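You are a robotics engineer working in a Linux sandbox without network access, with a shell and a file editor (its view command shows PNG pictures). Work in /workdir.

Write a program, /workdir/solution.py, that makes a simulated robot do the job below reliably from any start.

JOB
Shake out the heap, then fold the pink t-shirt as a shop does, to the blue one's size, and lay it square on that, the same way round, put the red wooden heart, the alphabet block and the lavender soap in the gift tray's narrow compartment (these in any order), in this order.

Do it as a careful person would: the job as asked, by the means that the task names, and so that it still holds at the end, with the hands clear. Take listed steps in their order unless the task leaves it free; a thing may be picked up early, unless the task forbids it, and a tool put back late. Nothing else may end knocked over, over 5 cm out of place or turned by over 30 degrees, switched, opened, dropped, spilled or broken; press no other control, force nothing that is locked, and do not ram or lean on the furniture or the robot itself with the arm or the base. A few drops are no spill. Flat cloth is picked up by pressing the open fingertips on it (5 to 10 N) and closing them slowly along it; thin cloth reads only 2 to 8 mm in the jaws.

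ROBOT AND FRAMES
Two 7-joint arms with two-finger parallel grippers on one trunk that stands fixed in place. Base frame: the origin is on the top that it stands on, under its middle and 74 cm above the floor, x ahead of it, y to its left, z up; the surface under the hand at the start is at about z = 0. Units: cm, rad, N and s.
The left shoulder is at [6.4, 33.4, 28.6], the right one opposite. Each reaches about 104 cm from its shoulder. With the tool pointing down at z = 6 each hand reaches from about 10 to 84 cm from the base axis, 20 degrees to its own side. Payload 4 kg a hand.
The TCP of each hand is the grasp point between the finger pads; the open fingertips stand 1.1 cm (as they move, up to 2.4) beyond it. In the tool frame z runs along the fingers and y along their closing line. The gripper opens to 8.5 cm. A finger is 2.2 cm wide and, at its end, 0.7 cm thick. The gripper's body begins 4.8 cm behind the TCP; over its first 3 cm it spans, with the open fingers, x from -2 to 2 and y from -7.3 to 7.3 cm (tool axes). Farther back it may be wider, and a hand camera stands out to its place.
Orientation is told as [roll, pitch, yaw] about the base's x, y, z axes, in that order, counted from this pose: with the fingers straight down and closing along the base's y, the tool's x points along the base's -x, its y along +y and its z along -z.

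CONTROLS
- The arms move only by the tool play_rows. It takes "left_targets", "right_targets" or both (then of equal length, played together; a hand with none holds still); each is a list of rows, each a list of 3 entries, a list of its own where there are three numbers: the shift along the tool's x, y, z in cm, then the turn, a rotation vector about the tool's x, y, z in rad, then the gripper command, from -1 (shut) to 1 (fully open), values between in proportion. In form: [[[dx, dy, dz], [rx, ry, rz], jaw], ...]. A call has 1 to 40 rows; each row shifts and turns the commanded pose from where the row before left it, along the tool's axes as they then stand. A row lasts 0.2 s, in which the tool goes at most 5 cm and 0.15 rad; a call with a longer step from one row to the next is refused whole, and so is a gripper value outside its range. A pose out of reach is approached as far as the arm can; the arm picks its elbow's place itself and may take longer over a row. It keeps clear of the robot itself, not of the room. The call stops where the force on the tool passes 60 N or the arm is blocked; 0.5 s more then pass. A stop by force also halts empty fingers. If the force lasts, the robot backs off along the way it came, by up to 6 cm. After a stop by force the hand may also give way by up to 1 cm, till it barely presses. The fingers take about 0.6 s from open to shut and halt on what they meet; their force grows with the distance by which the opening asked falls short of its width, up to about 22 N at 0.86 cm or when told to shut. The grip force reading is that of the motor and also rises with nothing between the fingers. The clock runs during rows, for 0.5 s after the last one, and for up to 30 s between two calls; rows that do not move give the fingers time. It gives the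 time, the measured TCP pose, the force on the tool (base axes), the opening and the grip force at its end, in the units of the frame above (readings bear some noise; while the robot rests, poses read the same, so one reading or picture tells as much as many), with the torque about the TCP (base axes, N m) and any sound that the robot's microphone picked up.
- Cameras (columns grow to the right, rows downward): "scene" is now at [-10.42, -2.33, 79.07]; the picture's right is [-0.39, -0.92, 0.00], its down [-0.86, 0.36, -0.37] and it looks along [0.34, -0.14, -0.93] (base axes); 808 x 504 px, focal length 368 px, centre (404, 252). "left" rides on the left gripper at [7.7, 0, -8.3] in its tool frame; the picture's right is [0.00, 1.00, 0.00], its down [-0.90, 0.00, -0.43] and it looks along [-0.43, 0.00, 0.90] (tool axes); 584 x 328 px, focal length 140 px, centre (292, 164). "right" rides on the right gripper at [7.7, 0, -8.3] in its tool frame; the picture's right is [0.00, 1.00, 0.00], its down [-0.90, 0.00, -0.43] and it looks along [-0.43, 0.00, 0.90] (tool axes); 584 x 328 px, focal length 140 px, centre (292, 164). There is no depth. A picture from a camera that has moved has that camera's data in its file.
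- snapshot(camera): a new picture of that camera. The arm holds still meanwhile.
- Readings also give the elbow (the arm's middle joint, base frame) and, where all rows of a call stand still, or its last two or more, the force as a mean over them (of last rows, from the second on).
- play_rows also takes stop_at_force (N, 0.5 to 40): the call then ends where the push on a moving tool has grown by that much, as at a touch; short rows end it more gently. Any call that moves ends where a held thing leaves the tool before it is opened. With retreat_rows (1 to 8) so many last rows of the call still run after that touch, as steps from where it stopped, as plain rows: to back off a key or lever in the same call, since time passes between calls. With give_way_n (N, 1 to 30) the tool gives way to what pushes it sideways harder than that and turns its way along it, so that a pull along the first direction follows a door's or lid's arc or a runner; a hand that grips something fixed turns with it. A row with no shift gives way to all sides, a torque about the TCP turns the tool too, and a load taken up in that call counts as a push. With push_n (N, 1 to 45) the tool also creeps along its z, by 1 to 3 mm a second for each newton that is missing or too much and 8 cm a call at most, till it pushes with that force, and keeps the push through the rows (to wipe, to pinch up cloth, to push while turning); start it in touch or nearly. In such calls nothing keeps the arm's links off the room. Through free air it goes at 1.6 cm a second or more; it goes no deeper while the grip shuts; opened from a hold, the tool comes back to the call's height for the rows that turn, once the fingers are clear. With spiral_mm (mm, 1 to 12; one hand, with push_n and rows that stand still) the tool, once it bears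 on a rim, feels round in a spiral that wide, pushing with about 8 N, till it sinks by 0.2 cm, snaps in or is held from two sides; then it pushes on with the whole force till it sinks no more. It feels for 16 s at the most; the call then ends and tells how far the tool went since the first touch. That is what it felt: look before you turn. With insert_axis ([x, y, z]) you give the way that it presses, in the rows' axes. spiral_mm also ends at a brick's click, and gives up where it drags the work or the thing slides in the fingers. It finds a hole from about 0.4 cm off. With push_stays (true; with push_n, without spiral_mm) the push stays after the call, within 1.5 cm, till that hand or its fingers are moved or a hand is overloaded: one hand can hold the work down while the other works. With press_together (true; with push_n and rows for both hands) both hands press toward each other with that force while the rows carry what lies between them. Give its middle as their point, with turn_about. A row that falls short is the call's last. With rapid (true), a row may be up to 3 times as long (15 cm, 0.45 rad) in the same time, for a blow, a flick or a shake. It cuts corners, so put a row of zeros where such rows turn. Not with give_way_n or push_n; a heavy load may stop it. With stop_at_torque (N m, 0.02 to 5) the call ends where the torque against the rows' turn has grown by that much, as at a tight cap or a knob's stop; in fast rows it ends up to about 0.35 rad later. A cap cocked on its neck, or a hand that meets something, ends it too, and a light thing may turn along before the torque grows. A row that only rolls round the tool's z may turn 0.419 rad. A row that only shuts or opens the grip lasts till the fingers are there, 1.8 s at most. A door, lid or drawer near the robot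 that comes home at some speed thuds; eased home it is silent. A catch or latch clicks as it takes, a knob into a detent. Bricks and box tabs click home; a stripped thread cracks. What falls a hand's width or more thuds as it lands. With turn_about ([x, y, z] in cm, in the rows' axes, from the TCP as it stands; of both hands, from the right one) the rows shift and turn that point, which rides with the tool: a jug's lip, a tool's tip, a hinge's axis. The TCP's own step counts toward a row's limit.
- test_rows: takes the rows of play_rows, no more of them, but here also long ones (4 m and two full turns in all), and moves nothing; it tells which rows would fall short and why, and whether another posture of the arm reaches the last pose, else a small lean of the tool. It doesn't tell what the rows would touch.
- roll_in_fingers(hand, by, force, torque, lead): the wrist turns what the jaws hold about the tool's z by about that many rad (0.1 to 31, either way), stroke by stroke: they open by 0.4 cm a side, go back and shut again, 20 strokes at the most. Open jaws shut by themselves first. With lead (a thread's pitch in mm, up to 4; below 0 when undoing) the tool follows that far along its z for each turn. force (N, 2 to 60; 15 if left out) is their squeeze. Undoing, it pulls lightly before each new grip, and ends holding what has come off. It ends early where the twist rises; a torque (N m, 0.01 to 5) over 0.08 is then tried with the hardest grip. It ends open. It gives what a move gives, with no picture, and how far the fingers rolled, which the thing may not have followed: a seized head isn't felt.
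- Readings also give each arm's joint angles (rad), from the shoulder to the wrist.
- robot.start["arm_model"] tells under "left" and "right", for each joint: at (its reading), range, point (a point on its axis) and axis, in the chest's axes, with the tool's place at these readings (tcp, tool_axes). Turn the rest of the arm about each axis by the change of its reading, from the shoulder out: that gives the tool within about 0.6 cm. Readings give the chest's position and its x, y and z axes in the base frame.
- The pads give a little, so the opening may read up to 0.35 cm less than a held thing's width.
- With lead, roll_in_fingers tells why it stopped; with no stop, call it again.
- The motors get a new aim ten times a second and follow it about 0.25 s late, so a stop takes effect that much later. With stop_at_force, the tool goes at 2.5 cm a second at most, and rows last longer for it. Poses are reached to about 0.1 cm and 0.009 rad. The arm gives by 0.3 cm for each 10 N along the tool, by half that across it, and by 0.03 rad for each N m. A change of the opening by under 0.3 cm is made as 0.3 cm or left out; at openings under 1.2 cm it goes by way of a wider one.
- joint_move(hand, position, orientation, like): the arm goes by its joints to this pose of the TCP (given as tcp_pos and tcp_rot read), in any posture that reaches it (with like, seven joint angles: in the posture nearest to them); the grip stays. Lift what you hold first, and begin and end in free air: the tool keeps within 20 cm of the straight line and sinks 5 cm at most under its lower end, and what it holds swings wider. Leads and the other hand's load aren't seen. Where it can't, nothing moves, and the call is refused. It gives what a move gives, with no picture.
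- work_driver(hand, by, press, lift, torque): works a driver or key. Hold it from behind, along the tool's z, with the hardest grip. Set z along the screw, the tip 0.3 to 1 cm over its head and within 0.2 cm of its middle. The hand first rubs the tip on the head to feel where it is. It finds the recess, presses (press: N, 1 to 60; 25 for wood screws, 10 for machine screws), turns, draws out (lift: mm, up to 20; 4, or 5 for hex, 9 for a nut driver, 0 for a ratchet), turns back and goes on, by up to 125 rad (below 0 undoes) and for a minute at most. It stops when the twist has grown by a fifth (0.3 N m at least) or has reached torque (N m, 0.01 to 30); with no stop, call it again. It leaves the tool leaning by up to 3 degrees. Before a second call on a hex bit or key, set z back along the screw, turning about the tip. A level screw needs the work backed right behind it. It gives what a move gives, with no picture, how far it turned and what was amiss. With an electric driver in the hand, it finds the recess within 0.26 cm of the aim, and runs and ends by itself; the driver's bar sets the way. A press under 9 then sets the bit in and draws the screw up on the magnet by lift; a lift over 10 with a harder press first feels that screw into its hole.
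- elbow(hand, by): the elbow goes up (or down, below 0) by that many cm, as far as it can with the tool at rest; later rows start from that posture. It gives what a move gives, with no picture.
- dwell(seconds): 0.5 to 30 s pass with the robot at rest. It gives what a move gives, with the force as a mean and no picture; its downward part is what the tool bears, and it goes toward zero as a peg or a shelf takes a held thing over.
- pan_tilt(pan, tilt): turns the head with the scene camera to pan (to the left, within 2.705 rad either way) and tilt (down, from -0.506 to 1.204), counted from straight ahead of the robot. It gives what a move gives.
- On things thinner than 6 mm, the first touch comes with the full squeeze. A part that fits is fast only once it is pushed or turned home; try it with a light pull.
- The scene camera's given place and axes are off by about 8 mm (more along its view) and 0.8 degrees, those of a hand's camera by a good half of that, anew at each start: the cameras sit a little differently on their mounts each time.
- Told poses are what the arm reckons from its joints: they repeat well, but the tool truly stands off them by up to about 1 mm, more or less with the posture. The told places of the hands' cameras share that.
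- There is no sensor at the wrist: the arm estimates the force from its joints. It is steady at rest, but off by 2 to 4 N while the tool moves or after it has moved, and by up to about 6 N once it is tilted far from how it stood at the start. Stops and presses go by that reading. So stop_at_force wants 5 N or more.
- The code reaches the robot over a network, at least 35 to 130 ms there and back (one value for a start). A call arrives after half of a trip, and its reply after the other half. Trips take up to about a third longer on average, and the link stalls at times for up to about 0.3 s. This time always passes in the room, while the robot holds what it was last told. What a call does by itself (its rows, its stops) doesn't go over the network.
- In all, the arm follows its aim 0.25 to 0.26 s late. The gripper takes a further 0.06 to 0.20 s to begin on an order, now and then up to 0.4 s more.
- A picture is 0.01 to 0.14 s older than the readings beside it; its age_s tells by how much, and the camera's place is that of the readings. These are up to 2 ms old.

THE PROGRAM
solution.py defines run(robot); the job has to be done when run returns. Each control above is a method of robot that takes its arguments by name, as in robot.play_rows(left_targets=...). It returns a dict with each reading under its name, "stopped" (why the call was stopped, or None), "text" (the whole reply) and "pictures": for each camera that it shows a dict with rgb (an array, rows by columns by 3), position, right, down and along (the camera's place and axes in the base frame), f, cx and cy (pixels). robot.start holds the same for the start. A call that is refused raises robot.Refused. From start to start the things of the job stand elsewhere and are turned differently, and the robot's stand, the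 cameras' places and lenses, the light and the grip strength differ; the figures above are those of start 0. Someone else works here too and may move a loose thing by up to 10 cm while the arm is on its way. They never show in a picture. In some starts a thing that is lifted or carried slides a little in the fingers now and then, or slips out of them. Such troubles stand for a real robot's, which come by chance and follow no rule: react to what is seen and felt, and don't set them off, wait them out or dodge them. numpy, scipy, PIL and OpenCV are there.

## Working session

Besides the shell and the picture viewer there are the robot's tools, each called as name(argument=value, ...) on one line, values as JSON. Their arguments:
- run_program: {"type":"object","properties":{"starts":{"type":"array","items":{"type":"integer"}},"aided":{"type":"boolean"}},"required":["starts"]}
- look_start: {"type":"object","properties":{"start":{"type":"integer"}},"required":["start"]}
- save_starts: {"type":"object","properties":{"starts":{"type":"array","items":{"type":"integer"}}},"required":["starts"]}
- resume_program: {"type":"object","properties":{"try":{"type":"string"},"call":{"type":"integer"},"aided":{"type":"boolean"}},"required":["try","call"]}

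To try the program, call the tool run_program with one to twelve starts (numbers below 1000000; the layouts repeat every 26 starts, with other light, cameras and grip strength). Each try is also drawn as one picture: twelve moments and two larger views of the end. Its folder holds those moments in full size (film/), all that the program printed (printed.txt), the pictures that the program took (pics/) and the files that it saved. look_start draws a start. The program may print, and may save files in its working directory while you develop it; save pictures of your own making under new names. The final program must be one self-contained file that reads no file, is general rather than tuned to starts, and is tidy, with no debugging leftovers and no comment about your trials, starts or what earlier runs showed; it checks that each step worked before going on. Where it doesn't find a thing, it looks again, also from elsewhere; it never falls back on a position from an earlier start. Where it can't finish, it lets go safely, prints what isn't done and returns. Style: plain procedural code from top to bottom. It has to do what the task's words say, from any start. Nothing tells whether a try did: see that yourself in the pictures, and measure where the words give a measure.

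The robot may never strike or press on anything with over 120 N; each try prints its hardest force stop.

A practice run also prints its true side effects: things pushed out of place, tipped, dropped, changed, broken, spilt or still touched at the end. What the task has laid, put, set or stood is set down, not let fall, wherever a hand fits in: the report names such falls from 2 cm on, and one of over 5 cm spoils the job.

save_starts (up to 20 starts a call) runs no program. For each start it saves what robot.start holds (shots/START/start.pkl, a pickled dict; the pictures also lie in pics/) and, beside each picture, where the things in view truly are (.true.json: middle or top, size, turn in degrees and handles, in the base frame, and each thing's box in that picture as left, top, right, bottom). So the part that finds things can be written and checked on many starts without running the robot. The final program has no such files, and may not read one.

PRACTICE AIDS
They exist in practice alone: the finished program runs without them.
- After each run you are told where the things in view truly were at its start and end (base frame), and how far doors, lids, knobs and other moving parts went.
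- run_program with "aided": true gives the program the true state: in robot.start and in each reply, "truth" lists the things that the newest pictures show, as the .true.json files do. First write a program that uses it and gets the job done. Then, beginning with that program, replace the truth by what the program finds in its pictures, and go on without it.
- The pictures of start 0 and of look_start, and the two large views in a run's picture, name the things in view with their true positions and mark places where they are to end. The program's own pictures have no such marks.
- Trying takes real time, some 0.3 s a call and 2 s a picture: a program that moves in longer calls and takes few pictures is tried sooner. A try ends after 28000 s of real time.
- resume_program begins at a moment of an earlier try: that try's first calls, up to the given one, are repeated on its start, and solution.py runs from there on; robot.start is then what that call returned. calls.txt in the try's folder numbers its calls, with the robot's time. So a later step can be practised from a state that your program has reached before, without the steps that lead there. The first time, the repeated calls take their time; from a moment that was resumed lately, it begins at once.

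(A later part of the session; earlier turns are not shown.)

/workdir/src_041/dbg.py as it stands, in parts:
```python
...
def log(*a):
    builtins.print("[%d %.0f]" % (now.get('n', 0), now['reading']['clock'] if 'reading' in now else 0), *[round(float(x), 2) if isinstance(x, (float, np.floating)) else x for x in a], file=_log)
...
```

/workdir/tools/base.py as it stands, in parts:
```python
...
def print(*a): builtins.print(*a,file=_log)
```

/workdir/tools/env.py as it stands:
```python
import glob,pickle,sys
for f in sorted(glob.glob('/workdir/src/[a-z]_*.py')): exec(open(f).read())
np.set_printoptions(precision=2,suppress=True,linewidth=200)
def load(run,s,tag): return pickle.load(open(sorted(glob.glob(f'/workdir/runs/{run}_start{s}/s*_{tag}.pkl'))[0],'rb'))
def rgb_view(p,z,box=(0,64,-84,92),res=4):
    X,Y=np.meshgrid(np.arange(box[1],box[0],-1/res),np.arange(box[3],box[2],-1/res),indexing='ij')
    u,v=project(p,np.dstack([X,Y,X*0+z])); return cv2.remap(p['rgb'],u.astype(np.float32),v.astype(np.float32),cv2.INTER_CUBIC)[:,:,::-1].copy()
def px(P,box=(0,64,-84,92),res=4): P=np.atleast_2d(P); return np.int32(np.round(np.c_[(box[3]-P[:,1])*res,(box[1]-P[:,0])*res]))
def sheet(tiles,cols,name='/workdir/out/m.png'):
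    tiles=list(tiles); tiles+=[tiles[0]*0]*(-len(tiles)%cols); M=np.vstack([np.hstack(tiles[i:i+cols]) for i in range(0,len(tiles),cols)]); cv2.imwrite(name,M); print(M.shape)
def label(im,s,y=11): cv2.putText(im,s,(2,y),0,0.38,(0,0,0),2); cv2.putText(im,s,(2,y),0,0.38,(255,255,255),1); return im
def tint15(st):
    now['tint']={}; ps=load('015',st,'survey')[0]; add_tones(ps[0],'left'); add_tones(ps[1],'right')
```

run_program(starts=[131,132,134,135,137,139,141,142,145,146,149,150], aided=true)

```text
start 131: the program ran to its end; ended at 553 s after 292 calls; force stops 0; side effects: none; picture: runs/042_start131/film.png
truly, at the start (base frame, cm): pink baby t-shirt middle [29.6, 0.7, 3.4], its own corners (two of the hem, then the upper outer ends) [[25.7, 5.5, 0.2], [27.4, 2.4, 0.2], [24.5, -7.3, 0.6], [38.6, 4.4, 0.1]], the middle of its top edge [33.9, -7.3, 0.8], 23% lying open; red wooden heart middle [37.5, -19.0, 1.7], turned 86.0 degrees; gift tray's narrow compartment top [17.6, 36.6, 0.5], turned 94.0 degrees; alphabet block middle [29.8, -18.4, 2.6], turned 92.0 degrees; lavender soap middle [22.2, -17.9, 1.9], turned 81.0 degrees; small green board middle [29.8, -18.4, 0.4], turned 86.0 degrees
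truly, at the end (base frame, cm): pink baby t-shirt middle [33.9, 37.8, 5.8], its own corners (two of the hem, then the upper outer ends) [[26.2, 32.9, 4.9], [25.4, 41.0, 5.0], [32.0, 37.2, 6.1], [31.8, 41.7, 6.0]], the middle of its top edge [25.6, 36.8, 5.3], 27% lying open; red wooden heart middle [18.0, 30.1, 1.4], turned 3.0 degrees; gift tray's narrow compartment top [17.6, 36.6, 0.5], turned 94.0 degrees; alphabet block middle [17.1, 42.9, 2.3], turned -86.0 degrees; lavender soap middle [17.3, 36.6, 1.6], turned 174.0 degrees; folded blue baby t-shirt middle [33.7, 37.8, 3.5], turned 94.0 degrees; folded yellow baby t-shirt middle [33.1, 37.6, 1.5], turned 93.0 degrees; small green board middle [29.7, -19.0, 0.4], turned 86.0 degrees; white gift tray middle [29.4, 37.4, 1.3], turned 94.0 degrees
clock 553

start 132: the program ran to its end; ended at 602 s after 313 calls; force stops 0; side effects: none; picture: runs/042_start132/film.png
truly, at the start (base frame, cm): pink baby t-shirt middle [28.6, -57.6, 3.4], its own corners (two of the hem, then the upper outer ends) [[34.3, -55.6, 0.2], [30.9, -56.2, 0.2], [22.6, -50.2, 0.6], [29.0, -67.5, 0.1]], the middle of its top edge [19.6, -59.1, 0.8], 23% lying open; red wooden heart middle [19.4, -37.3, 1.7], turned -84.0 degrees; gift tray's narrow compartment top [27.0, 14.0, 0.5], turned 104.0 degrees; alphabet block middle [27.1, -36.6, 2.6], turned -78.0 degrees; lavender soap middle [34.7, -35.8, 1.9], turned -89.0 degrees; folded blue baby t-shirt middle [42.6, 18.0, 3.5], turned 104.0 degrees; small green board middle [27.1, -36.6, 0.4], turned -84.0 degrees; folded yellow baby t-shirt middle [42.1, 17.3, 1.5], turned 103.0 degrees; white gift tray middle [38.5, 16.8, 1.3], turned 104.0 degrees
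truly, at the end (base frame, cm): pink baby t-shirt middle [43.6, 18.3, 5.8], its own corners (two of the hem, then the upper outer ends) [[36.2, 13.3, 5.3], [33.5, 19.4, 5.8], [44.0, 14.4, 6.1], [40.2, 20.3, 6.5]], the middle of its top edge [35.6, 17.3, 6.1], 28% lying open; red wooden heart middle [28.7, 7.9, 1.4], turned 16.0 degrees; gift tray's narrow compartment top [27.0, 14.0, 0.5], turned 104.0 degrees; alphabet block middle [25.2, 20.2, 2.3], turned -76.0 degrees; lavender soap middle [26.7, 14.0, 1.6], turned 14.0 degrees; folded blue baby t-shirt middle [42.6, 18.0, 3.5], turned 104.0 degrees; folded yellow baby t-shirt middle [42.1, 17.3, 1.5], turned 103.0 degrees; white gift tray middle [38.5, 16.8, 1.3], turned 104.0 degrees; small green board middle [27.9, -36.6, 0.4], turned -85.0 degrees
clock 602

start 134: the program ran to its end; ended at 517 s after 256 calls; force stops 0; side effects: none; picture: runs/042_start134/film.png
truly, at the start (base frame, cm): pink baby t-shirt middle [18.7, -47.8, 3.4], its own corners (two of the hem, then the upper outer ends) [[23.8, -44.4, 0.2], [20.7, -45.9, 0.2], [11.2, -42.0, 0.6], [21.5, -57.3, 0.1]], the middle of its top edge [10.4, -51.5, 0.8], 23% lying open; red wooden heart middle [30.0, -33.1, 1.7], turned -15.0 degrees; gift tray's narrow compartment top [27.2, 39.5, 0.5], turned 80.0 degrees; alphabet block middle [32.0, -25.6, 2.6], turned -9.0 degrees; lavender soap middle [33.9, -18.2, 1.9], turned -20.0 degrees; small green board middle [32.0, -25.6, 0.4], turned -15.0 degrees
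truly, at the end (base frame, cm): pink baby t-shirt middle [43.4, 37.4, 6.2], its own corners (two of the hem, then the upper outer ends) [[34.8, 34.7, 5.3], [37.7, 42.9, 5.2], [42.7, 41.6, 6.5], [42.9, 35.1, 5.9]], the middle of its top edge [35.4, 38.7, 5.2], 26% lying open; red wooden heart middle [25.9, 32.9, 1.4], turned -69.0 degrees; gift tray's narrow compartment top [27.2, 39.5, 0.5], turned 80.0 degrees; alphabet block middle [28.7, 45.7, 2.3], turned 80.0 degrees; lavender soap middle [27.3, 39.5, 1.6], turned -9.0 degrees; folded blue baby t-shirt middle [43.2, 37.0, 3.5], turned 81.0 degrees; folded yellow baby t-shirt middle [42.8, 37.8, 1.5], turned 80.0 degrees; small green board middle [31.8, -25.8, 0.4], turned -15.0 degrees; white gift tray middle [38.9, 37.5, 1.3], turned 80.0 degrees
clock 517

start 135: the program ran to its end; ended at 788 s after 418 calls; force stops 0; side effects: none; picture: runs/042_start135/film.png
truly, at the start (base frame, cm): pink baby t-shirt middle [36.3, 6.5, 3.0], its own corners (two of the hem, then the upper outer ends) [[37.8, 3.7, 0.1], [31.5, 1.2, 0.2], [28.6, 3.1, 0.1], [42.5, 11.8, 0.2]], the middle of its top edge [32.7, 5.3, 3.4], 22% lying open; red wooden heart middle [29.0, -21.1, 1.7], turned -84.0 degrees; gift tray's narrow compartment top [21.9, 39.2, 0.5], turned 107.0 degrees; alphabet block middle [36.7, -20.3, 2.6], turned -78.0 degrees; lavender soap middle [44.2, -19.5, 1.9], turned -89.0 degrees; small green board middle [36.7, -20.3, 0.4], turned -84.0 degrees
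truly, at the end (base frame, cm): pink baby t-shirt middle [39.2, 44.3, 5.9], its own corners (two of the hem, then the upper outer ends) [[33.7, 37.0, 5.5], [31.9, 49.4, 5.5], [37.8, 40.0, 5.5], [35.7, 46.4, 6.7]], the middle of its top edge [30.4, 41.1, 4.7], 29% lying open; red wooden heart middle [24.0, 32.8, 1.4], turned -161.0 degrees; gift tray's narrow compartment top [21.9, 39.2, 0.5], turned 107.0 degrees; alphabet block middle [20.1, 45.3, 2.3], turned 18.0 degrees; lavender soap middle [22.2, 38.7, 1.6], turned -163.0 degrees; small green board middle [36.4, -20.6, 0.4], turned -83.0 degrees; folded blue baby t-shirt middle [37.3, 44.1, 3.5], turned 108.0 degrees; folded yellow baby t-shirt middle [36.8, 43.5, 1.5], turned 107.0 degrees; white gift tray middle [33.2, 42.7, 1.3], turned 107.0 degrees
clock 788

start 137: the program ran to its end; ended at 565 s after 298 calls; force stops 0; side effects: none; picture: runs/042_start137/film.png
truly, at the start (base frame, cm): pink baby t-shirt middle [36.3, 6.6, 3.0], its own corners (two of the hem, then the upper outer ends) [[37.8, 3.7, 0.1], [31.5, 1.2, 0.2], [28.6, 3.1, 0.1], [42.5, 11.8, 0.2]], the middle of its top edge [32.7, 5.3, 3.4], 22% lying open; red wooden heart middle [43.1, -27.9, 1.7], turned -25.0 degrees; gift tray's narrow compartment top [21.1, 40.6, 0.5], turned 91.0 degrees; alphabet block middle [46.3, -20.9, 2.6], turned -19.0 degrees; lavender soap middle [49.4, -14.0, 1.9], turned -30.0 degrees; small green board middle [46.3, -20.9, 0.4], turned -25.0 degrees
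truly, at the end (base frame, cm): pink baby t-shirt middle [37.9, 40.6, 6.1], its own corners (two of the hem, then the upper outer ends) [[29.9, 37.4, 6.5], [30.8, 45.3, 5.5], [35.4, 35.7, 5.9], [35.8, 44.9, 7.2]], the middle of its top edge [29.5, 41.1, 6.2], 25% lying open; red wooden heart middle [21.4, 33.7, 1.4], turned -24.0 degrees; gift tray's narrow compartment top [21.1, 40.6, 0.5], turned 91.0 degrees; alphabet block middle [21.0, 46.9, 2.3], turned 0.0 degrees; lavender soap middle [21.3, 40.4, 1.6], turned 1.0 degrees; small green board middle [46.0, -21.2, 0.4], turned -25.0 degrees; folded blue baby t-shirt middle [37.4, 41.0, 3.5], turned 92.0 degrees; folded yellow baby t-shirt middle [36.8, 40.9, 1.5], turned 91.0 degrees; white gift tray middle [32.9, 40.7, 1.3], turned 91.0 degrees
clock 564

start 139: the program ran to its end; ended at 502 s after 263 calls; force stops 0; side effects: none; picture: runs/042_start139/film.png
truly, at the start (base frame, cm): pink baby t-shirt middle [29.9, -36.5, 3.4], its own corners (two of the hem, then the upper outer ends) [[35.2, -33.4, 0.2], [32.0, -34.7, 0.2], [22.7, -30.3, 0.6], [32.2, -46.1, 0.1]], the middle of its top edge [21.3, -39.7, 0.8], 24% lying open; red wooden heart middle [31.7, -20.8, 1.7], turned 21.0 degrees; gift tray's narrow compartment top [25.1, 42.2, 0.5], turned 77.0 degrees; alphabet block middle [28.9, -13.6, 2.6], turned 27.0 degrees; lavender soap middle [26.2, -6.5, 1.9], turned 16.0 degrees; small green board middle [28.9, -13.6, 0.4], turned 21.0 degrees
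truly, at the end (base frame, cm): pink baby t-shirt middle [42.8, 38.8, 5.9], its own corners (two of the hem, then the upper outer ends) [[35.1, 39.8, 5.4], [36.6, 43.3, 4.9], [40.1, 36.2, 5.5], [42.1, 42.8, 6.4]], the middle of its top edge [34.6, 41.7, 4.7], 27% lying open; red wooden heart middle [23.6, 35.6, 1.4], turned 5.0 degrees; gift tray's narrow compartment top [25.1, 42.2, 0.5], turned 77.0 degrees; alphabet block middle [26.7, 48.6, 2.3], turned 77.0 degrees; lavender soap middle [25.2, 42.5, 1.6], turned -13.0 degrees; folded blue baby t-shirt middle [40.8, 38.6, 3.5], turned 77.0 degrees; folded yellow baby t-shirt middle [40.4, 39.5, 1.5], turned 76.0 degrees; white gift tray middle [36.5, 39.4, 1.3], turned 77.0 degrees; small green board middle [29.5, -14.1, 0.4], turned 21.0 degrees
clock 502

start 141: the program ran to its end; ended at 433 s after 220 calls; force stops 0; side effects: none; picture: runs/042_start141/film.png
truly, at the start (base frame, cm): pink baby t-shirt middle [16.2, -46.0, 3.4], its own corners (two of the hem, then the upper outer ends) [[21.7, -43.3, 0.2], [18.4, -44.3, 0.2], [9.4, -39.3, 0.6], [17.9, -55.7, 0.1]], the middle of its top edge [7.5, -48.6, 0.8], 23% lying open; red wooden heart middle [40.5, -30.6, 1.7], turned -33.0 degrees; gift tray's narrow compartment top [27.5, 38.9, 0.5], turned 85.0 degrees; alphabet block middle [44.8, -24.2, 2.6], turned -27.0 degrees; lavender soap middle [48.9, -17.8, 1.9], turned -38.0 degrees; small green board middle [44.8, -24.2, 0.4], turned -33.0 degrees
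truly, at the end (base frame, cm): pink baby t-shirt middle [44.3, 37.6, 5.8], its own corners (two of the hem, then the upper outer ends) [[34.9, 30.0, 5.8], [36.7, 43.1, 5.4], [41.6, 34.4, 5.3], [40.7, 40.0, 6.6]], the middle of its top edge [36.5, 40.1, 5.9], 29% lying open; red wooden heart middle [26.6, 33.0, 1.4], turned -130.0 degrees; gift tray's narrow compartment top [27.5, 38.9, 0.5], turned 85.0 degrees; alphabet block middle [28.3, 45.3, 2.3], turned -5.0 degrees; lavender soap middle [28.0, 39.0, 1.6], turned -5.0 degrees; folded blue baby t-shirt middle [43.6, 37.6, 3.5], turned 85.0 degrees; small green board middle [45.0, -24.5, 0.4], turned -34.0 degrees; folded yellow baby t-shirt middle [43.2, 38.1, 1.5], turned 84.0 degrees; white gift tray middle [39.3, 37.8, 1.3], turned 85.0 degrees
clock 433

start 142: the program ran to its end; ended at 673 s after 345 calls; force stops 0; side effects: none; picture: runs/042_start142/film.png
truly, at the start (base frame, cm): pink baby t-shirt middle [36.3, 6.5, 3.0], its own corners (two of the hem, then the upper outer ends) [[37.8, 3.7, 0.1], [31.5, 1.2, 0.2], [28.6, 3.1, 0.1], [42.5, 11.8, 0.2]], the middle of its top edge [32.7, 5.3, 3.4], 22% lying open; red wooden heart middle [36.1, -20.2, 1.7], turned 100.0 degrees; gift tray's narrow compartment top [22.4, 43.6, 0.5], turned 80.0 degrees; alphabet block middle [28.5, -21.5, 2.6], turned 106.0 degrees; lavender soap middle [21.0, -22.9, 1.9], turned 95.0 degrees; small green board middle [28.5, -21.5, 0.4], turned 100.0 degrees
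truly, at the end (base frame, cm): pink baby t-shirt middle [38.6, 40.7, 6.1], its own corners (two of the hem, then the upper outer ends) [[31.2, 38.4, 5.2], [31.7, 46.4, 5.5], [37.4, 44.8, 5.9], [36.4, 36.8, 6.1]], the middle of its top edge [31.0, 41.6, 4.7], 26% lying open; red wooden heart middle [21.3, 37.2, 1.4], turned -3.0 degrees; gift tray's narrow compartment top [22.4, 43.6, 0.5], turned 80.0 degrees; alphabet block middle [23.6, 50.0, 2.3], turned 170.0 degrees; lavender soap middle [22.6, 43.6, 1.6], turned 169.0 degrees; folded blue baby t-shirt middle [38.3, 40.9, 3.5], turned 80.0 degrees; folded yellow baby t-shirt middle [37.9, 41.7, 1.5], turned 79.0 degrees; small green board middle [28.4, -21.6, 0.4], turned 100.0 degrees; white gift tray middle [34.0, 41.5, 1.3], turned 80.0 degrees
clock 673

start 145: the program ran to its end; ended at 1109 s after 593 calls; force stops 0; side effects: gift board was pushed out of place; picture: runs/042_start145/film.png
truly, at the start (base frame, cm): pink baby t-shirt middle [29.4, -29.3, 3.4], its own corners (two of the hem, then the upper outer ends) [[34.4, -25.7, 0.2], [31.3, -27.2, 0.2], [21.6, -23.7, 0.6], [32.5, -38.6, 0.1]], the middle of its top edge [21.2, -33.2, 0.8], 24% lying open; red wooden heart middle [44.7, -0.1, 1.7], turned 89.0 degrees; gift tray's narrow compartment top [25.1, 59.3, 0.5], turned 84.0 degrees; alphabet block middle [36.9, 0.0, 2.6], turned 95.0 degrees; lavender soap middle [29.3, 0.1, 1.9], turned 84.0 degrees; small green board middle [36.9, 0.0, 0.4], turned 89.0 degrees
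truly, at the end (base frame, cm): pink baby t-shirt middle [33.4, 19.3, 0.5], its own corners (two of the hem, then the upper outer ends) [[50.7, 6.3, 0.9], [50.3, 30.5, 0.2], [24.1, 38.4, 0.7], [24.7, -0.9, 1.0]], the middle of its top edge [19.6, 19.6, 0.2], 91% lying open; red wooden heart middle [44.4, -11.6, 1.7], turned 89.0 degrees; gift tray's narrow compartment top [25.1, 59.3, 0.5], turned 84.0 degrees; alphabet block middle [36.7, -11.5, 2.6], turned 95.0 degrees; lavender soap middle [29.1, -11.3, 1.9], turned 84.0 degrees; small green board middle [36.7, -11.5, 0.4], turned 89.0 degrees; white gift tray middle [36.8, 58.1, 1.3], turned 84.0 degrees; folded blue baby t-shirt middle [41.1, 57.8, 3.5], turned 85.0 degrees; folded yellow baby t-shirt middle [40.7, 58.3, 1.5], turned 84.0 degrees
Not done: folding the pink shirt and laying it on the blue one (time ran out before the shirt lay flat)
The job is not finished: cap
clock 1109

start 146: the program ran to its end; ended at 501 s after 256 calls; force stops 0; side effects: none; picture: runs/042_start146/film.png
truly, at the start (base frame, cm): pink baby t-shirt middle [15.8, -45.4, 3.4], its own corners (two of the hem, then the upper outer ends) [[18.8, -40.1, 0.2], [16.6, -42.8, 0.2], [6.4, -43.7, 0.6], [22.6, -52.5, 0.1]], the middle of its top edge [10.0, -52.5, 0.8], 23% lying open; red wooden heart middle [47.0, -26.1, 1.7], turned 55.0 degrees; gift tray's narrow compartment top [26.0, 23.9, 0.5], turned 98.0 degrees; alphabet block middle [40.7, -21.7, 2.6], turned 61.0 degrees; lavender soap middle [34.4, -17.3, 1.9], turned 50.0 degrees; small green board middle [40.7, -21.7, 0.4], turned 55.0 degrees
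truly, at the end (base frame, cm): pink baby t-shirt middle [43.0, 26.7, 6.0], its own corners (two of the hem, then the upper outer ends) [[33.4, 21.6, 5.7], [33.3, 31.3, 5.5], [43.2, 28.2, 5.1], [42.2, 30.1, 7.4]], the middle of its top edge [35.4, 25.3, 5.9], 28% lying open; red wooden heart middle [27.1, 17.1, 1.4], turned -24.0 degrees; gift tray's narrow compartment top [26.0, 23.9, 0.5], turned 98.0 degrees; alphabet block middle [25.3, 30.1, 2.3], turned 8.0 degrees; lavender soap middle [26.2, 23.8, 1.6], turned 8.0 degrees; folded blue baby t-shirt middle [42.0, 26.2, 3.5], turned 98.0 degrees; folded yellow baby t-shirt middle [41.4, 25.6, 1.5], turned 97.0 degrees; small green board middle [40.6, -21.6, 0.4], turned 56.0 degrees; white gift tray middle [37.7, 25.5, 1.3], turned 98.0 degrees
clock 501

start 149: the program ran to its end; ended at 526 s after 278 calls; force stops 0; side effects: none; picture: runs/042_start149/film.png
truly, at the start (base frame, cm): pink baby t-shirt middle [34.7, 5.4, 3.0], its own corners (two of the hem, then the upper outer ends) [[33.2, 8.3, 0.1], [39.5, 10.8, 0.2], [42.4, 8.9, 0.1], [28.5, 0.2, 0.1]], the middle of its top edge [38.3, 6.7, 3.4], 22% lying open; red wooden heart middle [33.2, -23.3, 1.7], turned -67.0 degrees; gift tray's narrow compartment top [26.7, 35.8, 0.5], turned 97.0 degrees; alphabet block middle [40.3, -20.2, 2.6], turned -61.0 degrees; lavender soap middle [47.3, -17.3, 1.9], turned -72.0 degrees; small green board middle [40.3, -20.2, 0.4], turned -67.0 degrees
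truly, at the end (base frame, cm): pink baby t-shirt middle [43.3, 38.3, 6.0], its own corners (two of the hem, then the upper outer ends) [[36.6, 33.8, 5.2], [36.8, 44.0, 5.8], [41.6, 32.8, 6.1], [39.7, 41.3, 6.7]], the middle of its top edge [35.0, 36.8, 5.3], 27% lying open; red wooden heart middle [27.6, 29.8, 1.4], turned -149.0 degrees; gift tray's narrow compartment top [26.7, 35.8, 0.5], turned 97.0 degrees; alphabet block middle [25.7, 41.8, 2.3], turned 7.0 degrees; lavender soap middle [26.8, 35.6, 1.6], turned 7.0 degrees; folded blue baby t-shirt middle [42.7, 38.0, 3.5], turned 97.0 degrees; small green board middle [40.3, -20.4, 0.4], turned -67.0 degrees; folded yellow baby t-shirt middle [42.1, 37.5, 1.5], turned 97.0 degrees; white gift tray middle [38.4, 37.3, 1.3], turned 97.0 degrees
clock 526

start 150: the program ran to its end; ended at 812 s after 432 calls; force stops 0; side effects: none; picture: runs/042_start150/film.png
truly, at the start (base frame, cm): pink baby t-shirt middle [36.3, 6.5, 3.0], its own corners (two of the hem, then the upper outer ends) [[37.8, 3.7, 0.1], [31.5, 1.2, 0.2], [28.6, 3.1, 0.1], [42.5, 11.8, 0.2]], the middle of its top edge [32.7, 5.3, 3.4], 22% lying open; red wooden heart middle [35.6, -23.2, 1.7], turned 96.0 degrees; gift tray's narrow compartment top [24.4, 42.2, 0.5], turned 102.0 degrees; alphabet block middle [27.9, -24.1, 2.6], turned 102.0 degrees; lavender soap middle [20.3, -24.9, 1.9], turned 91.0 degrees
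truly, at the end (base frame, cm): pink baby t-shirt middle [41.6, 45.1, 6.0], its own corners (two of the hem, then the upper outer ends) [[34.0, 41.2, 5.7], [31.8, 45.0, 7.0], [40.3, 40.1, 6.0], [38.6, 49.0, 6.7]], the middle of its top edge [33.6, 42.8, 7.0], 25% lying open; red wooden heart middle [26.0, 36.0, 1.4], turned 13.0 degrees; gift tray's narrow compartment top [24.4, 42.2, 0.5], turned 102.0 degrees; alphabet block middle [21.7, 47.8, 2.3], turned -168.0 degrees; lavender soap middle [24.6, 41.8, 1.6], turned -167.0 degrees; small green board middle [27.9, -24.2, 0.4], turned 96.0 degrees; folded blue baby t-shirt middle [40.1, 45.8, 3.5], turned 103.0 degrees; folded yellow baby t-shirt middle [39.6, 45.1, 1.5], turned 102.0 degrees; white gift tray middle [35.9, 44.7, 1.3], turned 102.0 degrees
clock 812
```

```bash
cd /workdir; for d in runs/042_start*; do echo "== ${d##*start}"; grep -E "STACKED|TROUBLE|STOP|SHORT|RECOVER" $d/log.txt | sed 's/{.*//' | cut -c1-150; done; cat tools/stk.py
```

```text
== 131
[213 394] STACKED beyond [-0.1 -0.5 -0.4  0.6] fill 0.91 out 0.34 print 8.06 collar [0.5 5.6] 0.09 pleats 0.0 
[241 455] TROUBLE putting the bloc the block is not in the compartment
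== 132
[211 408] STACKED beyond [ 0.  -0.2  0.3  0. ] fill 0.89 out 0.23 print 8.06 collar [-0.2  6.3] 0.12 pleats 0.0 
[252 491] STOP stopped in row 18 (right hand): the held thing left the tool; the commanded pose is now the measured one
[252 491] SHORT 15.88 [('left', array([12. , 33.5, 70.2]), [0.0, 0.14, 0.23, 1.66, -0.03, 1.35, 0.23], array([42. , 39.8, 30. ])), ('right', array([ 1
[252 491] TROUBLE putting the soap stopped in row 18 (right hand): the held thing left the tool; the commanded pose is now the measured one
[286 548] SHORT 6.06 [('left', array([28.5,  0.4, 42.9]), [0.99, 1.24, -1.38, 0.79, 1.21, 1.63, -0.37], array([ 22.1, -31.5,  13.2])), ('right', array
[286 548] TROUBLE putting the hear a hand fell short by 6 cm
[288 551] SHORT 2.76 [('left', array([28.5,  0.4, 42.9]), [0.99, 1.24, -1.38, 0.79, 1.21, 1.63, -0.37], array([ 22.1, -31.5,  13.2])), ('right', array
[288 551] RECOVER failed a hand fell short by 3 cm
== 134
[189 375] STACKED beyond [-1.1 -0.8  0.3  0.3] fill 0.9 out 0.3 print 8.25 collar [0.  4.8] 0.07 pleats 0.0 
== 135
[192 361] STACKED beyond [-0.7  1.7  0.3 -0.1] fill 0.81 out 0.34 print 5.12 collar [-2.5  5.6] 0.07 pleats 0.0 
[192 361] TROUBLE folding the pink the pink shirt does not lie square on the blue one
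[351 647] STACKED beyond [ 0.4  0.8 -0.  -0.3] fill 0.87 out 0.3 print 8.06 collar [1.8 3.1] 0.09 pleats 0.0 
== 137
[231 420] STACKED beyond [-0.7 -0.3 -1.2  0.2] fill 0.93 out 0.25 print 8.69 collar [0.  5.3] 0.11 pleats 0.0 
== 139
[186 343] STACKED beyond [-1.1  0.7  1.  -1.4] fill 0.91 out 0.33 print 7.5 collar [-0.8  5.1] 0.06 pleats 0.0 
== 141
[151 290] STACKED beyond [ 0.6 -0.2  0.9 -0.5] fill 0.91 out 0.45 print 8.38 collar [-1.   5.6] 0.13 pleats 0.0 
== 142
[278 529] STACKED beyond [ 0.1 -0.4 -0.7  0.4] fill 0.87 out 0.39 print 8.88 collar [0.5 5.1] 0.09 pleats 0.0 
== 145
[194 361] TROUBLE folding the pink a fold came out rumpled
[370 691] STACKED beyond [-1.5 -0.   0.2 -0.5] fill 0.93 out 0.34 print 10.12 collar [3.5 6.1] 0.11 pleats 0.0 
[370 691] TROUBLE folding the pink the pink shirt's collar is not in the middle
[517 974] STACKED beyond [-0.6 -0.2 -0.5  1. ] fill 0.84 out 0.45 print 7.75 collar [2.2 7.3] 0.13 pleats 0.0 
[517 974] TROUBLE folding the pink the pink shirt's collar is not in the middle
[589 1105] TROUBLE folding the pink time ran out before the shirt lay flat
== 146
[189 370] STACKED beyond [-0.6  0.1  0.8  0.5] fill 0.87 out 0.34 print 8.06 collar [0.  7.1] 0.12 pleats 0.0 
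== 149
[201 370] STACKED beyond [-0.4 -0.2  0.1  0.3] fill 0.89 out 0.25 print 8.0 collar [0.8 4.6] 0.09 pleats 0.0 
== 150
[189 346] STACKED beyond [ 1.7  0.4 -0.5  0.3] fill 0.78 out 0.59 print 7.44 collar [2.8 6.3] 0.12 pleats 0.0 
[189 346] TROUBLE folding the pink the pink shirt does not lie square on the blue one
[340 628] STACKED beyond [-0.1  0.4 -0.8  0.8] fill 0.84 out 0.47 print 10.75 collar [1.8 7.3] 0.13 pleats 0.0 
[367 672] STOP stopped in row 5 (left hand): the held thing left the tool; the commanded pose is now the measured one
[367 672] SHORT 60.99 [('left', array([27.5, 11.4, 57.6]), [0.81, 0.82, -0.53, 1.6, 0.5, 0.86, -0.52], array([ 27.8, -12.8,   3.9])), ('right', array(
[367 672] TROUBLE putting the bloc stopped in row 5 (left hand): the held thing left the tool; the commanded pose is now the measured one
exec(open('/workdir/tools/env.py').read())
tiles=[]; res=9; W=26
for a in sys.argv[1:]:
    r,s,n=a.split(':'); f=glob.glob(f'runs/{r}_start{s}/s{int(n):03d}_*.pkl')[0]
    things,truth,tint=pickle.load(open(f,'rb')); p=things[0]
    t=truth['pink baby t-shirt']; b=truth['folded blue baby t-shirt']; pile=np.r_[b['centre'][:2],np.radians(b['yaw']-90)]
    g=np.arange(-W/2,W/2,1/res); P=from_frame(np.dstack(np.meshgrid(g,g[::-1])),pile); u,v=project(p,np.dstack([P,P[...,0]*0+5.5]))
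    im=cv2.remap(p['rgb'],u.astype(np.float32),v.astype(np.float32),cv2.INTER_CUBIC)[:,:,::-1].copy()
    q=lambda L:np.int32(np.round((np.atleast_2d(L)*[1,-1]+W/2)*res))
    cv2.polylines(im,[q(CORNERS*PILE/2)],True,(255,0,0),1)
    for c,k in zip(t['own_corners']+[t['neck']],[(0,255,0)]*2+[(255,0,0)]*2+[(0,255,255)]): cv2.circle(im,tuple(q(to_frame(c[:2],pile))[0]),2,k,-1)
    tiles.append(label(im,a[4:]+' top %.1f'%t['top_z']))
sheet(tiles,min(len(tiles),8))
```

```bash
cd /workdir; grep -E "place|stops|STATE|lay_by_end|ready|TROUBLE|FOLDED|GUESS" runs/042_start145/log.txt | cut -c1-170
```

```text
[29 57] stops [array([ 36.2, -11.6])]
[39 79] place [20.4 19.   0. ] 0.01
[41 81] STATE area 222 body 2.34 hem 1.69 face 1 [35.9 23.2 -1.4] open 0.22 top 9.1
[74 140] STATE area 693 body 1.40 hem 0.84 face -1 [38.2  3.7  1.9] open 0.72 top 2.1
[74 140] GUESS sleeves
[94 172] STATE area 681 body 1.53 hem 0.33 face 1 [36.6  5.4  1.7] open 0.70 top 2.3
[94 172] GUESS clean
[94 172] lay_by_end -1 face 0 [34.  33.1  1.6] heading -1.57 side strain 0.15 tilt 0.0
[111 207] STATE area 884 body 0.52 hem 0.27 face -1 [33.2 35.7 -1.6] open 0.91 top 2.9
[111 207] lay_by_end 1 face -1 [48.1 19.   0. ] heading 0.0 home strain 0.35 tilt 0.0
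[129 242] STATE area 877 body 0.35 hem 0.30 face 1 [20.3 20.3 -0. ] open 0.91 top 2.6
[129 242] ready? miss 0.35 rough 4.88 sleeves -17.91 19.31 corner 1.22 neck [-1.2 30.2] leeway 0.0
[129 242] lay_by_end 1 face 1 [34.  30.6  1.6] heading -1.57 side strain 0.15 tilt 0.0
[146 273] STATE area 917 body 0.31 hem 0.29 face -1 [36.1  3.2  1.6] open 0.94 top 1.9
[146 273] lay_by_end -1 face -1 [22.4 19.   3.1] heading 0.0 home strain 0.18 tilt 0.0
[164 306] STATE area 843 body 0.44 hem 0.30 face 1 [19.5 18.1  0.1] open 0.87 top 3.3
[164 306] ready? miss 0.44 rough 3.53 sleeves -15.49 16.23 corner 1.46 neck [ 0.  31.2] leeway 0.0
[184 342] FOLDED [35.9 19.5  0. ] [16.  34.5] 0.92 16.47 open 0.53 top 4.0
[194 361] FOLDED [45.5 19.9  0.1] [16. 17.] 0.9 13.46 open 0.26 top 4.9
[194 361] TROUBLE folding the pink a fold came out rumpled
[200 367] STATE area 256 body 2.32 hem 1.77 face 1 [37.8 14.3  0.1] open 0.26 top 4.9
[271 494] STATE area 684 body 1.45 hem 0.99 face 1 [39.7 32.9 -1.8] open 0.71 top 2.3
[271 494] GUESS sleeves
[291 532] STATE area 650 body 1.55 hem 0.33 face 1 [37.   5.1  1.8] open 0.67 top 2.5
[291 532] GUESS clean
[291 532] lay_by_end -1 face 0 [34.  33.1  1.6] heading -1.57 side strain 0.16 tilt 0.0
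[308 568] STATE area 907 body 0.57 hem 0.23 face 1 [33.8 35.2 -1.6] open 0.93 top 2.6
[308 568] ready? miss 0.57 rough 3.6 sleeves -18.65 19.35 corner 0.61 neck [-0.8 31.4] leeway 0.17
[308 568] lay_by_end 1 face 1 [48.1 19.   0. ] heading 0.0 home strain 0.33 tilt 0.0
[326 601] STATE area 907 body 0.39 hem 0.20 face 1 [20.  20.5  0. ] open 0.94 top 2.1
[326 601] ready? miss 0.39 rough 3.4 sleeves -20.28 20.22 corner 0.56 neck [-1.8 30.7] leeway 0.33
[346 641] FOLDED [36.1 21.7  0. ] [14.4 35.2] 0.93 8.73 open 0.49 top 4.1
[356 662] FOLDED [46.3 22.4  0.1] [15.1 17.9] 0.91 8.4 open 0.26 top 3.7
[370 691] TROUBLE folding the pink the pink shirt's collar is not in the middle
[376 698] STATE area 317 body 2.24 hem 1.61 face 1 [38.  50.2  1.6] open 0.25 top 8.4
[437 819] STATE area 883 body 0.44 hem 0.29 face 1 [50.4 18.3  3.1] open 0.93 top 1.9
[437 819] ready? miss 0.44 rough 6.73 sleeves -20.95 20.54 corner 1.99 neck [-0.2 29.9] leeway 0.5
[437 819] lay_by_end -1 face 1 [34.  33.1  1.6] heading -1.57 side strain 0.15 tilt 0.0
[455 854] STATE area 895 body 0.61 hem 0.26 face 1 [33.8 35.2 -1.6] open 0.92 top 2.5
[455 854] ready? miss 0.61 rough 3.95 sleeves -19.66 18.59 corner 1.6 neck [-1.  31.7] leeway 0.67
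[455 854] lay_by_end 1 face 1 [48.1 19.   0. ] heading 0.0 home strain 0.33 tilt 0.0
[473 886] STATE area 923 body 0.35 hem 0.21 face 1 [19.7 19.5  0. ] open 0.96 top 1.7
[473 886] ready? miss 0.35 rough 3.25 sleeves -20.92 20.09 corner 1.04 neck [-2.  30.9] leeway 0.83
[493 924] FOLDED [35.6 21.   0.1] [14.6 35. ] 0.93 6.34 open 0.50 top 3.5
[503 944] FOLDED [45.6 21.9  0.1] [14.6 17.7] 0.9 9.64 open 0.26 top 4.7
[517 974] TROUBLE folding the pink the pink shirt's collar is not in the middle
[523 980] STATE area 317 body 2.21 hem 1.49 face 1 [38.  50.   1.5] open 0.25 top 8.7
[589 1105] TROUBLE folding the pink time ran out before the shirt lay flat
```

```bash
cd /workdir; A=$(for d in runs/042_start*; do s=${d##*start}; grep STACKED $d/log.txt | sed -E "s/^\[([0-9]+) .*/042:$s:\1/"; done); sed -i 's/min(len(tiles),8)/min(len(tiles),5)/; s/res=9;/res=12;/' tools/stk.py; python3 tools/stk.py $A; ls out/m.png
```

```text
(936, 1560, 3)
out/m.png
```

View /workdir/out/m.png

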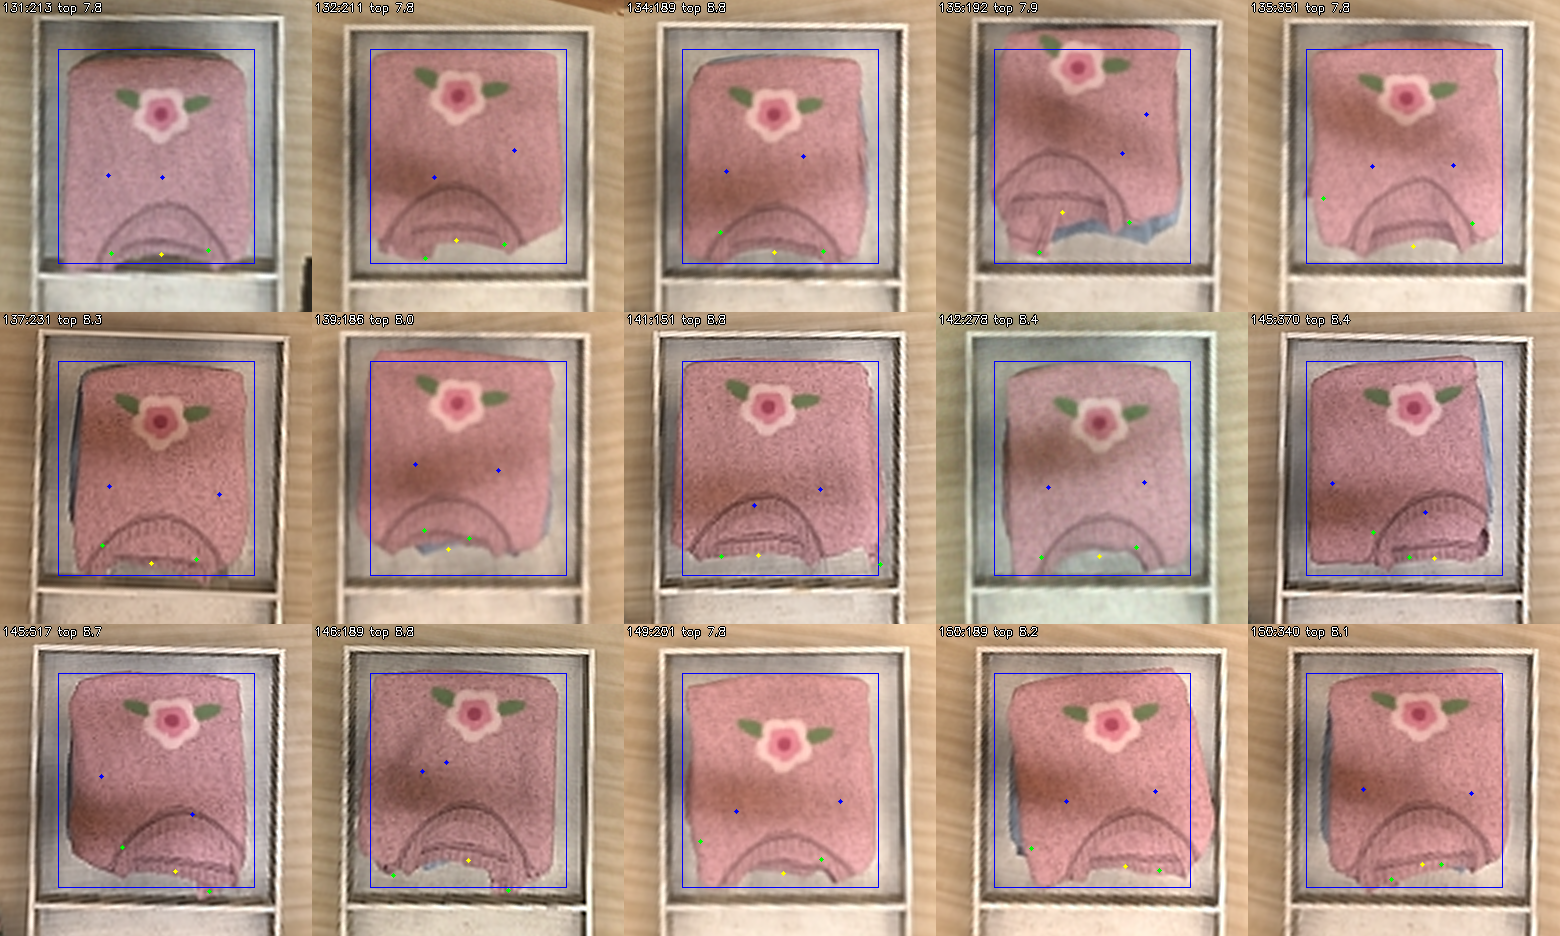

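```bash
cd /workdir; cat > /tmp/n.py <<'EOF'
import re,glob,numpy as np
R=[]
for f in sorted(glob.glob('runs/037_*/log.txt')+glob.glob('runs/042_*/log.txt')):
    last=None;fo=[]
    for l in open(f):
        if 'ready?' in l: last=l; fo=[]
        if 'STATE' in l: st=l
        if 'FOLDED' in l: fo.append(re.findall(r'\[([-\d. ]+)\]',l)[1:3])
        if 'STACKED' in l:
            neck=float(re.search(r'neck \[ *([-\d.]+)',last).group(1)); sl=[float(x) for x in re.search(r'sleeves (\S+) (\S+)',last).groups()]
            b=np.array(re.search(r'beyond \[([-\d. ]+)\]',l).group(1).split(),float); c=float(re.search(r'collar \[ *([-\d.]+)',l).group(1))
            if '037' in f: c-= (b[0]-b[2])/2
            print(f[5:17],l.split()[0],'neck',neck,'sleeve mid %.1f'%np.mean(sl),'collar %.1f'%c,'w',fo[0][1], re.search(r'body \S+',st).group(0)); R.append((neck,np.mean(sl),c))
R=np.array(R); print(np.linalg.lstsq(np.c_[R[:,:2],np.ones(len(R))],R[:,2],rcond=None)[0], np.polyfit(R[:,0],R[:,2],1), R[:,2].std())
EOF
python3 /tmp/n.py
```

```text
037_start104 [190 neck -0.2 sleeve mid 0.5 collar -1.4 w 16.2 34.8 body 0.48
037_start107 [165 neck 1.0 sleeve mid -0.0 collar -1.0 w 16.  34.4 body 0.46
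037_start107 [335 neck -1.0 sleeve mid -0.7 collar 1.9 w 16.2 34.5 body 0.51
037_start110 [276 neck -1.5 sleeve mid 0.6 collar -0.8 w 14.8 33.7 body 0.50
037_start110 [427 neck 0.5 sleeve mid 0.4 collar -5.0 w 15.1 33.8 body 0.33
037_start112 [187 neck 0.0 sleeve mid 0.3 collar -0.9 w 15.8 34.  body 0.28
037_start112 [373 neck -0.5 sleeve mid -0.7 collar 0.4 w 15.  33.8 body 0.39
037_start114 [182 neck -1.0 sleeve mid -0.1 collar -0.9 w 16.3 34.5 body 0.46
037_start114 [336 neck 0.2 sleeve mid 0.1 collar -0.3 w 15.9 34.3 body 0.34
037_start117 [259 neck -1.5 sleeve mid -0.2 collar 1.8 w 15.2 34.3 body 0.31
037_start118 [179 neck -1.8 sleeve mid -1.9 collar 2.8 w 15.6 34.2 body 0.40
037_start118 [503 neck -1.2 sleeve mid -1.1 collar -0.3 w 15.  34.4 body 0.37
037_start121 [156 neck -0.2 sleeve mid 0.3 collar -0.1 w 16.1 33.7 body 0.31
037_start122 [193 neck 0.5 sleeve mid 0.3 collar 0.9 w 15.8 33.8 body 0.35
037_start122 [346 neck -0.2 sleeve mid -1.1 collar -0.1 w 15.  33.8 body 0.35
037_start125 [221 neck 0.8 sleeve mid -0.4 collar -0.2 w 15.6 33.3 body 0.23
037_start125 [427 neck -1.5 sleeve mid -0.3 collar 0.1 w 15.2 34.2 body 0.48
037_start128 [300 neck 0.2 sleeve mid 0.7 collar 0.3 w 15.5 33.7 body 0.37
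037_start129 [339 neck -0.5 sleeve mid -0.1 collar 0.7 w 15.2 33.8 body 0.29
042_start131 [213 neck -1.2 sleeve mid 1.0 collar 0.5 w 14.9 34.4 body 0.39
042_start132 [211 neck 1.5 sleeve mid 1.3 collar -0.2 w 15.6 34.9 body 0.33
042_start134 [189 neck -1.0 sleeve mid 0.7 collar 0.0 w 15. 34. body 0.35
042_start135 [192 neck 2.0 sleeve mid -1.4 collar -2.5 w 15.5 35.3 body 0.40
042_start135 [351 neck -0.5 sleeve mid -0.6 collar 1.8 w 15.4 33.9 body 0.40
042_start137 [231 neck -0.5 sleeve mid 1.2 collar 0.0 w 14.6 33.8 body 0.35
042_start139 [186 neck -0.5 sleeve mid -0.1 collar -0.8 w 15.2 33.8 body 0.31
042_start141 [151 neck 0.2 sleeve mid -1.0 collar -1.0 w 15.9 33.9 body 0.42
042_start142 [278 neck -0.2 sleeve mid -0.8 collar 0.5 w 14.2 33.8 body 0.47
042_start145 [370 neck -1.8 sleeve mid -0.0 collar 3.5 w 14.4 35.2 body 0.39
042_start145 [517 neck -2.0 sleeve mid -0.4 collar 2.2 w 14.6 35.  body 0.35
042_start146 [189 neck -0.5 sleeve mid 0.0 collar 0.0 w 15.1 34.4 body 0.39
042_start149 [201 neck -0.2 sleeve mid 0.4 collar 0.8 w 15.  33.8 body 0.37
042_start150 [189 neck -1.2 sleeve mid -0.5 collar 2.8 w 15.4 34.7 body 0.50
042_start150 [340 neck 0.0 sleeve mid 1.5 collar 1.8 w 14.7 34.  body 0.35
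[-0.97182002 -0.10635876 -0.1900468 ] [-0.98418398 -0.1876982 ] 1.5812345708863345
```

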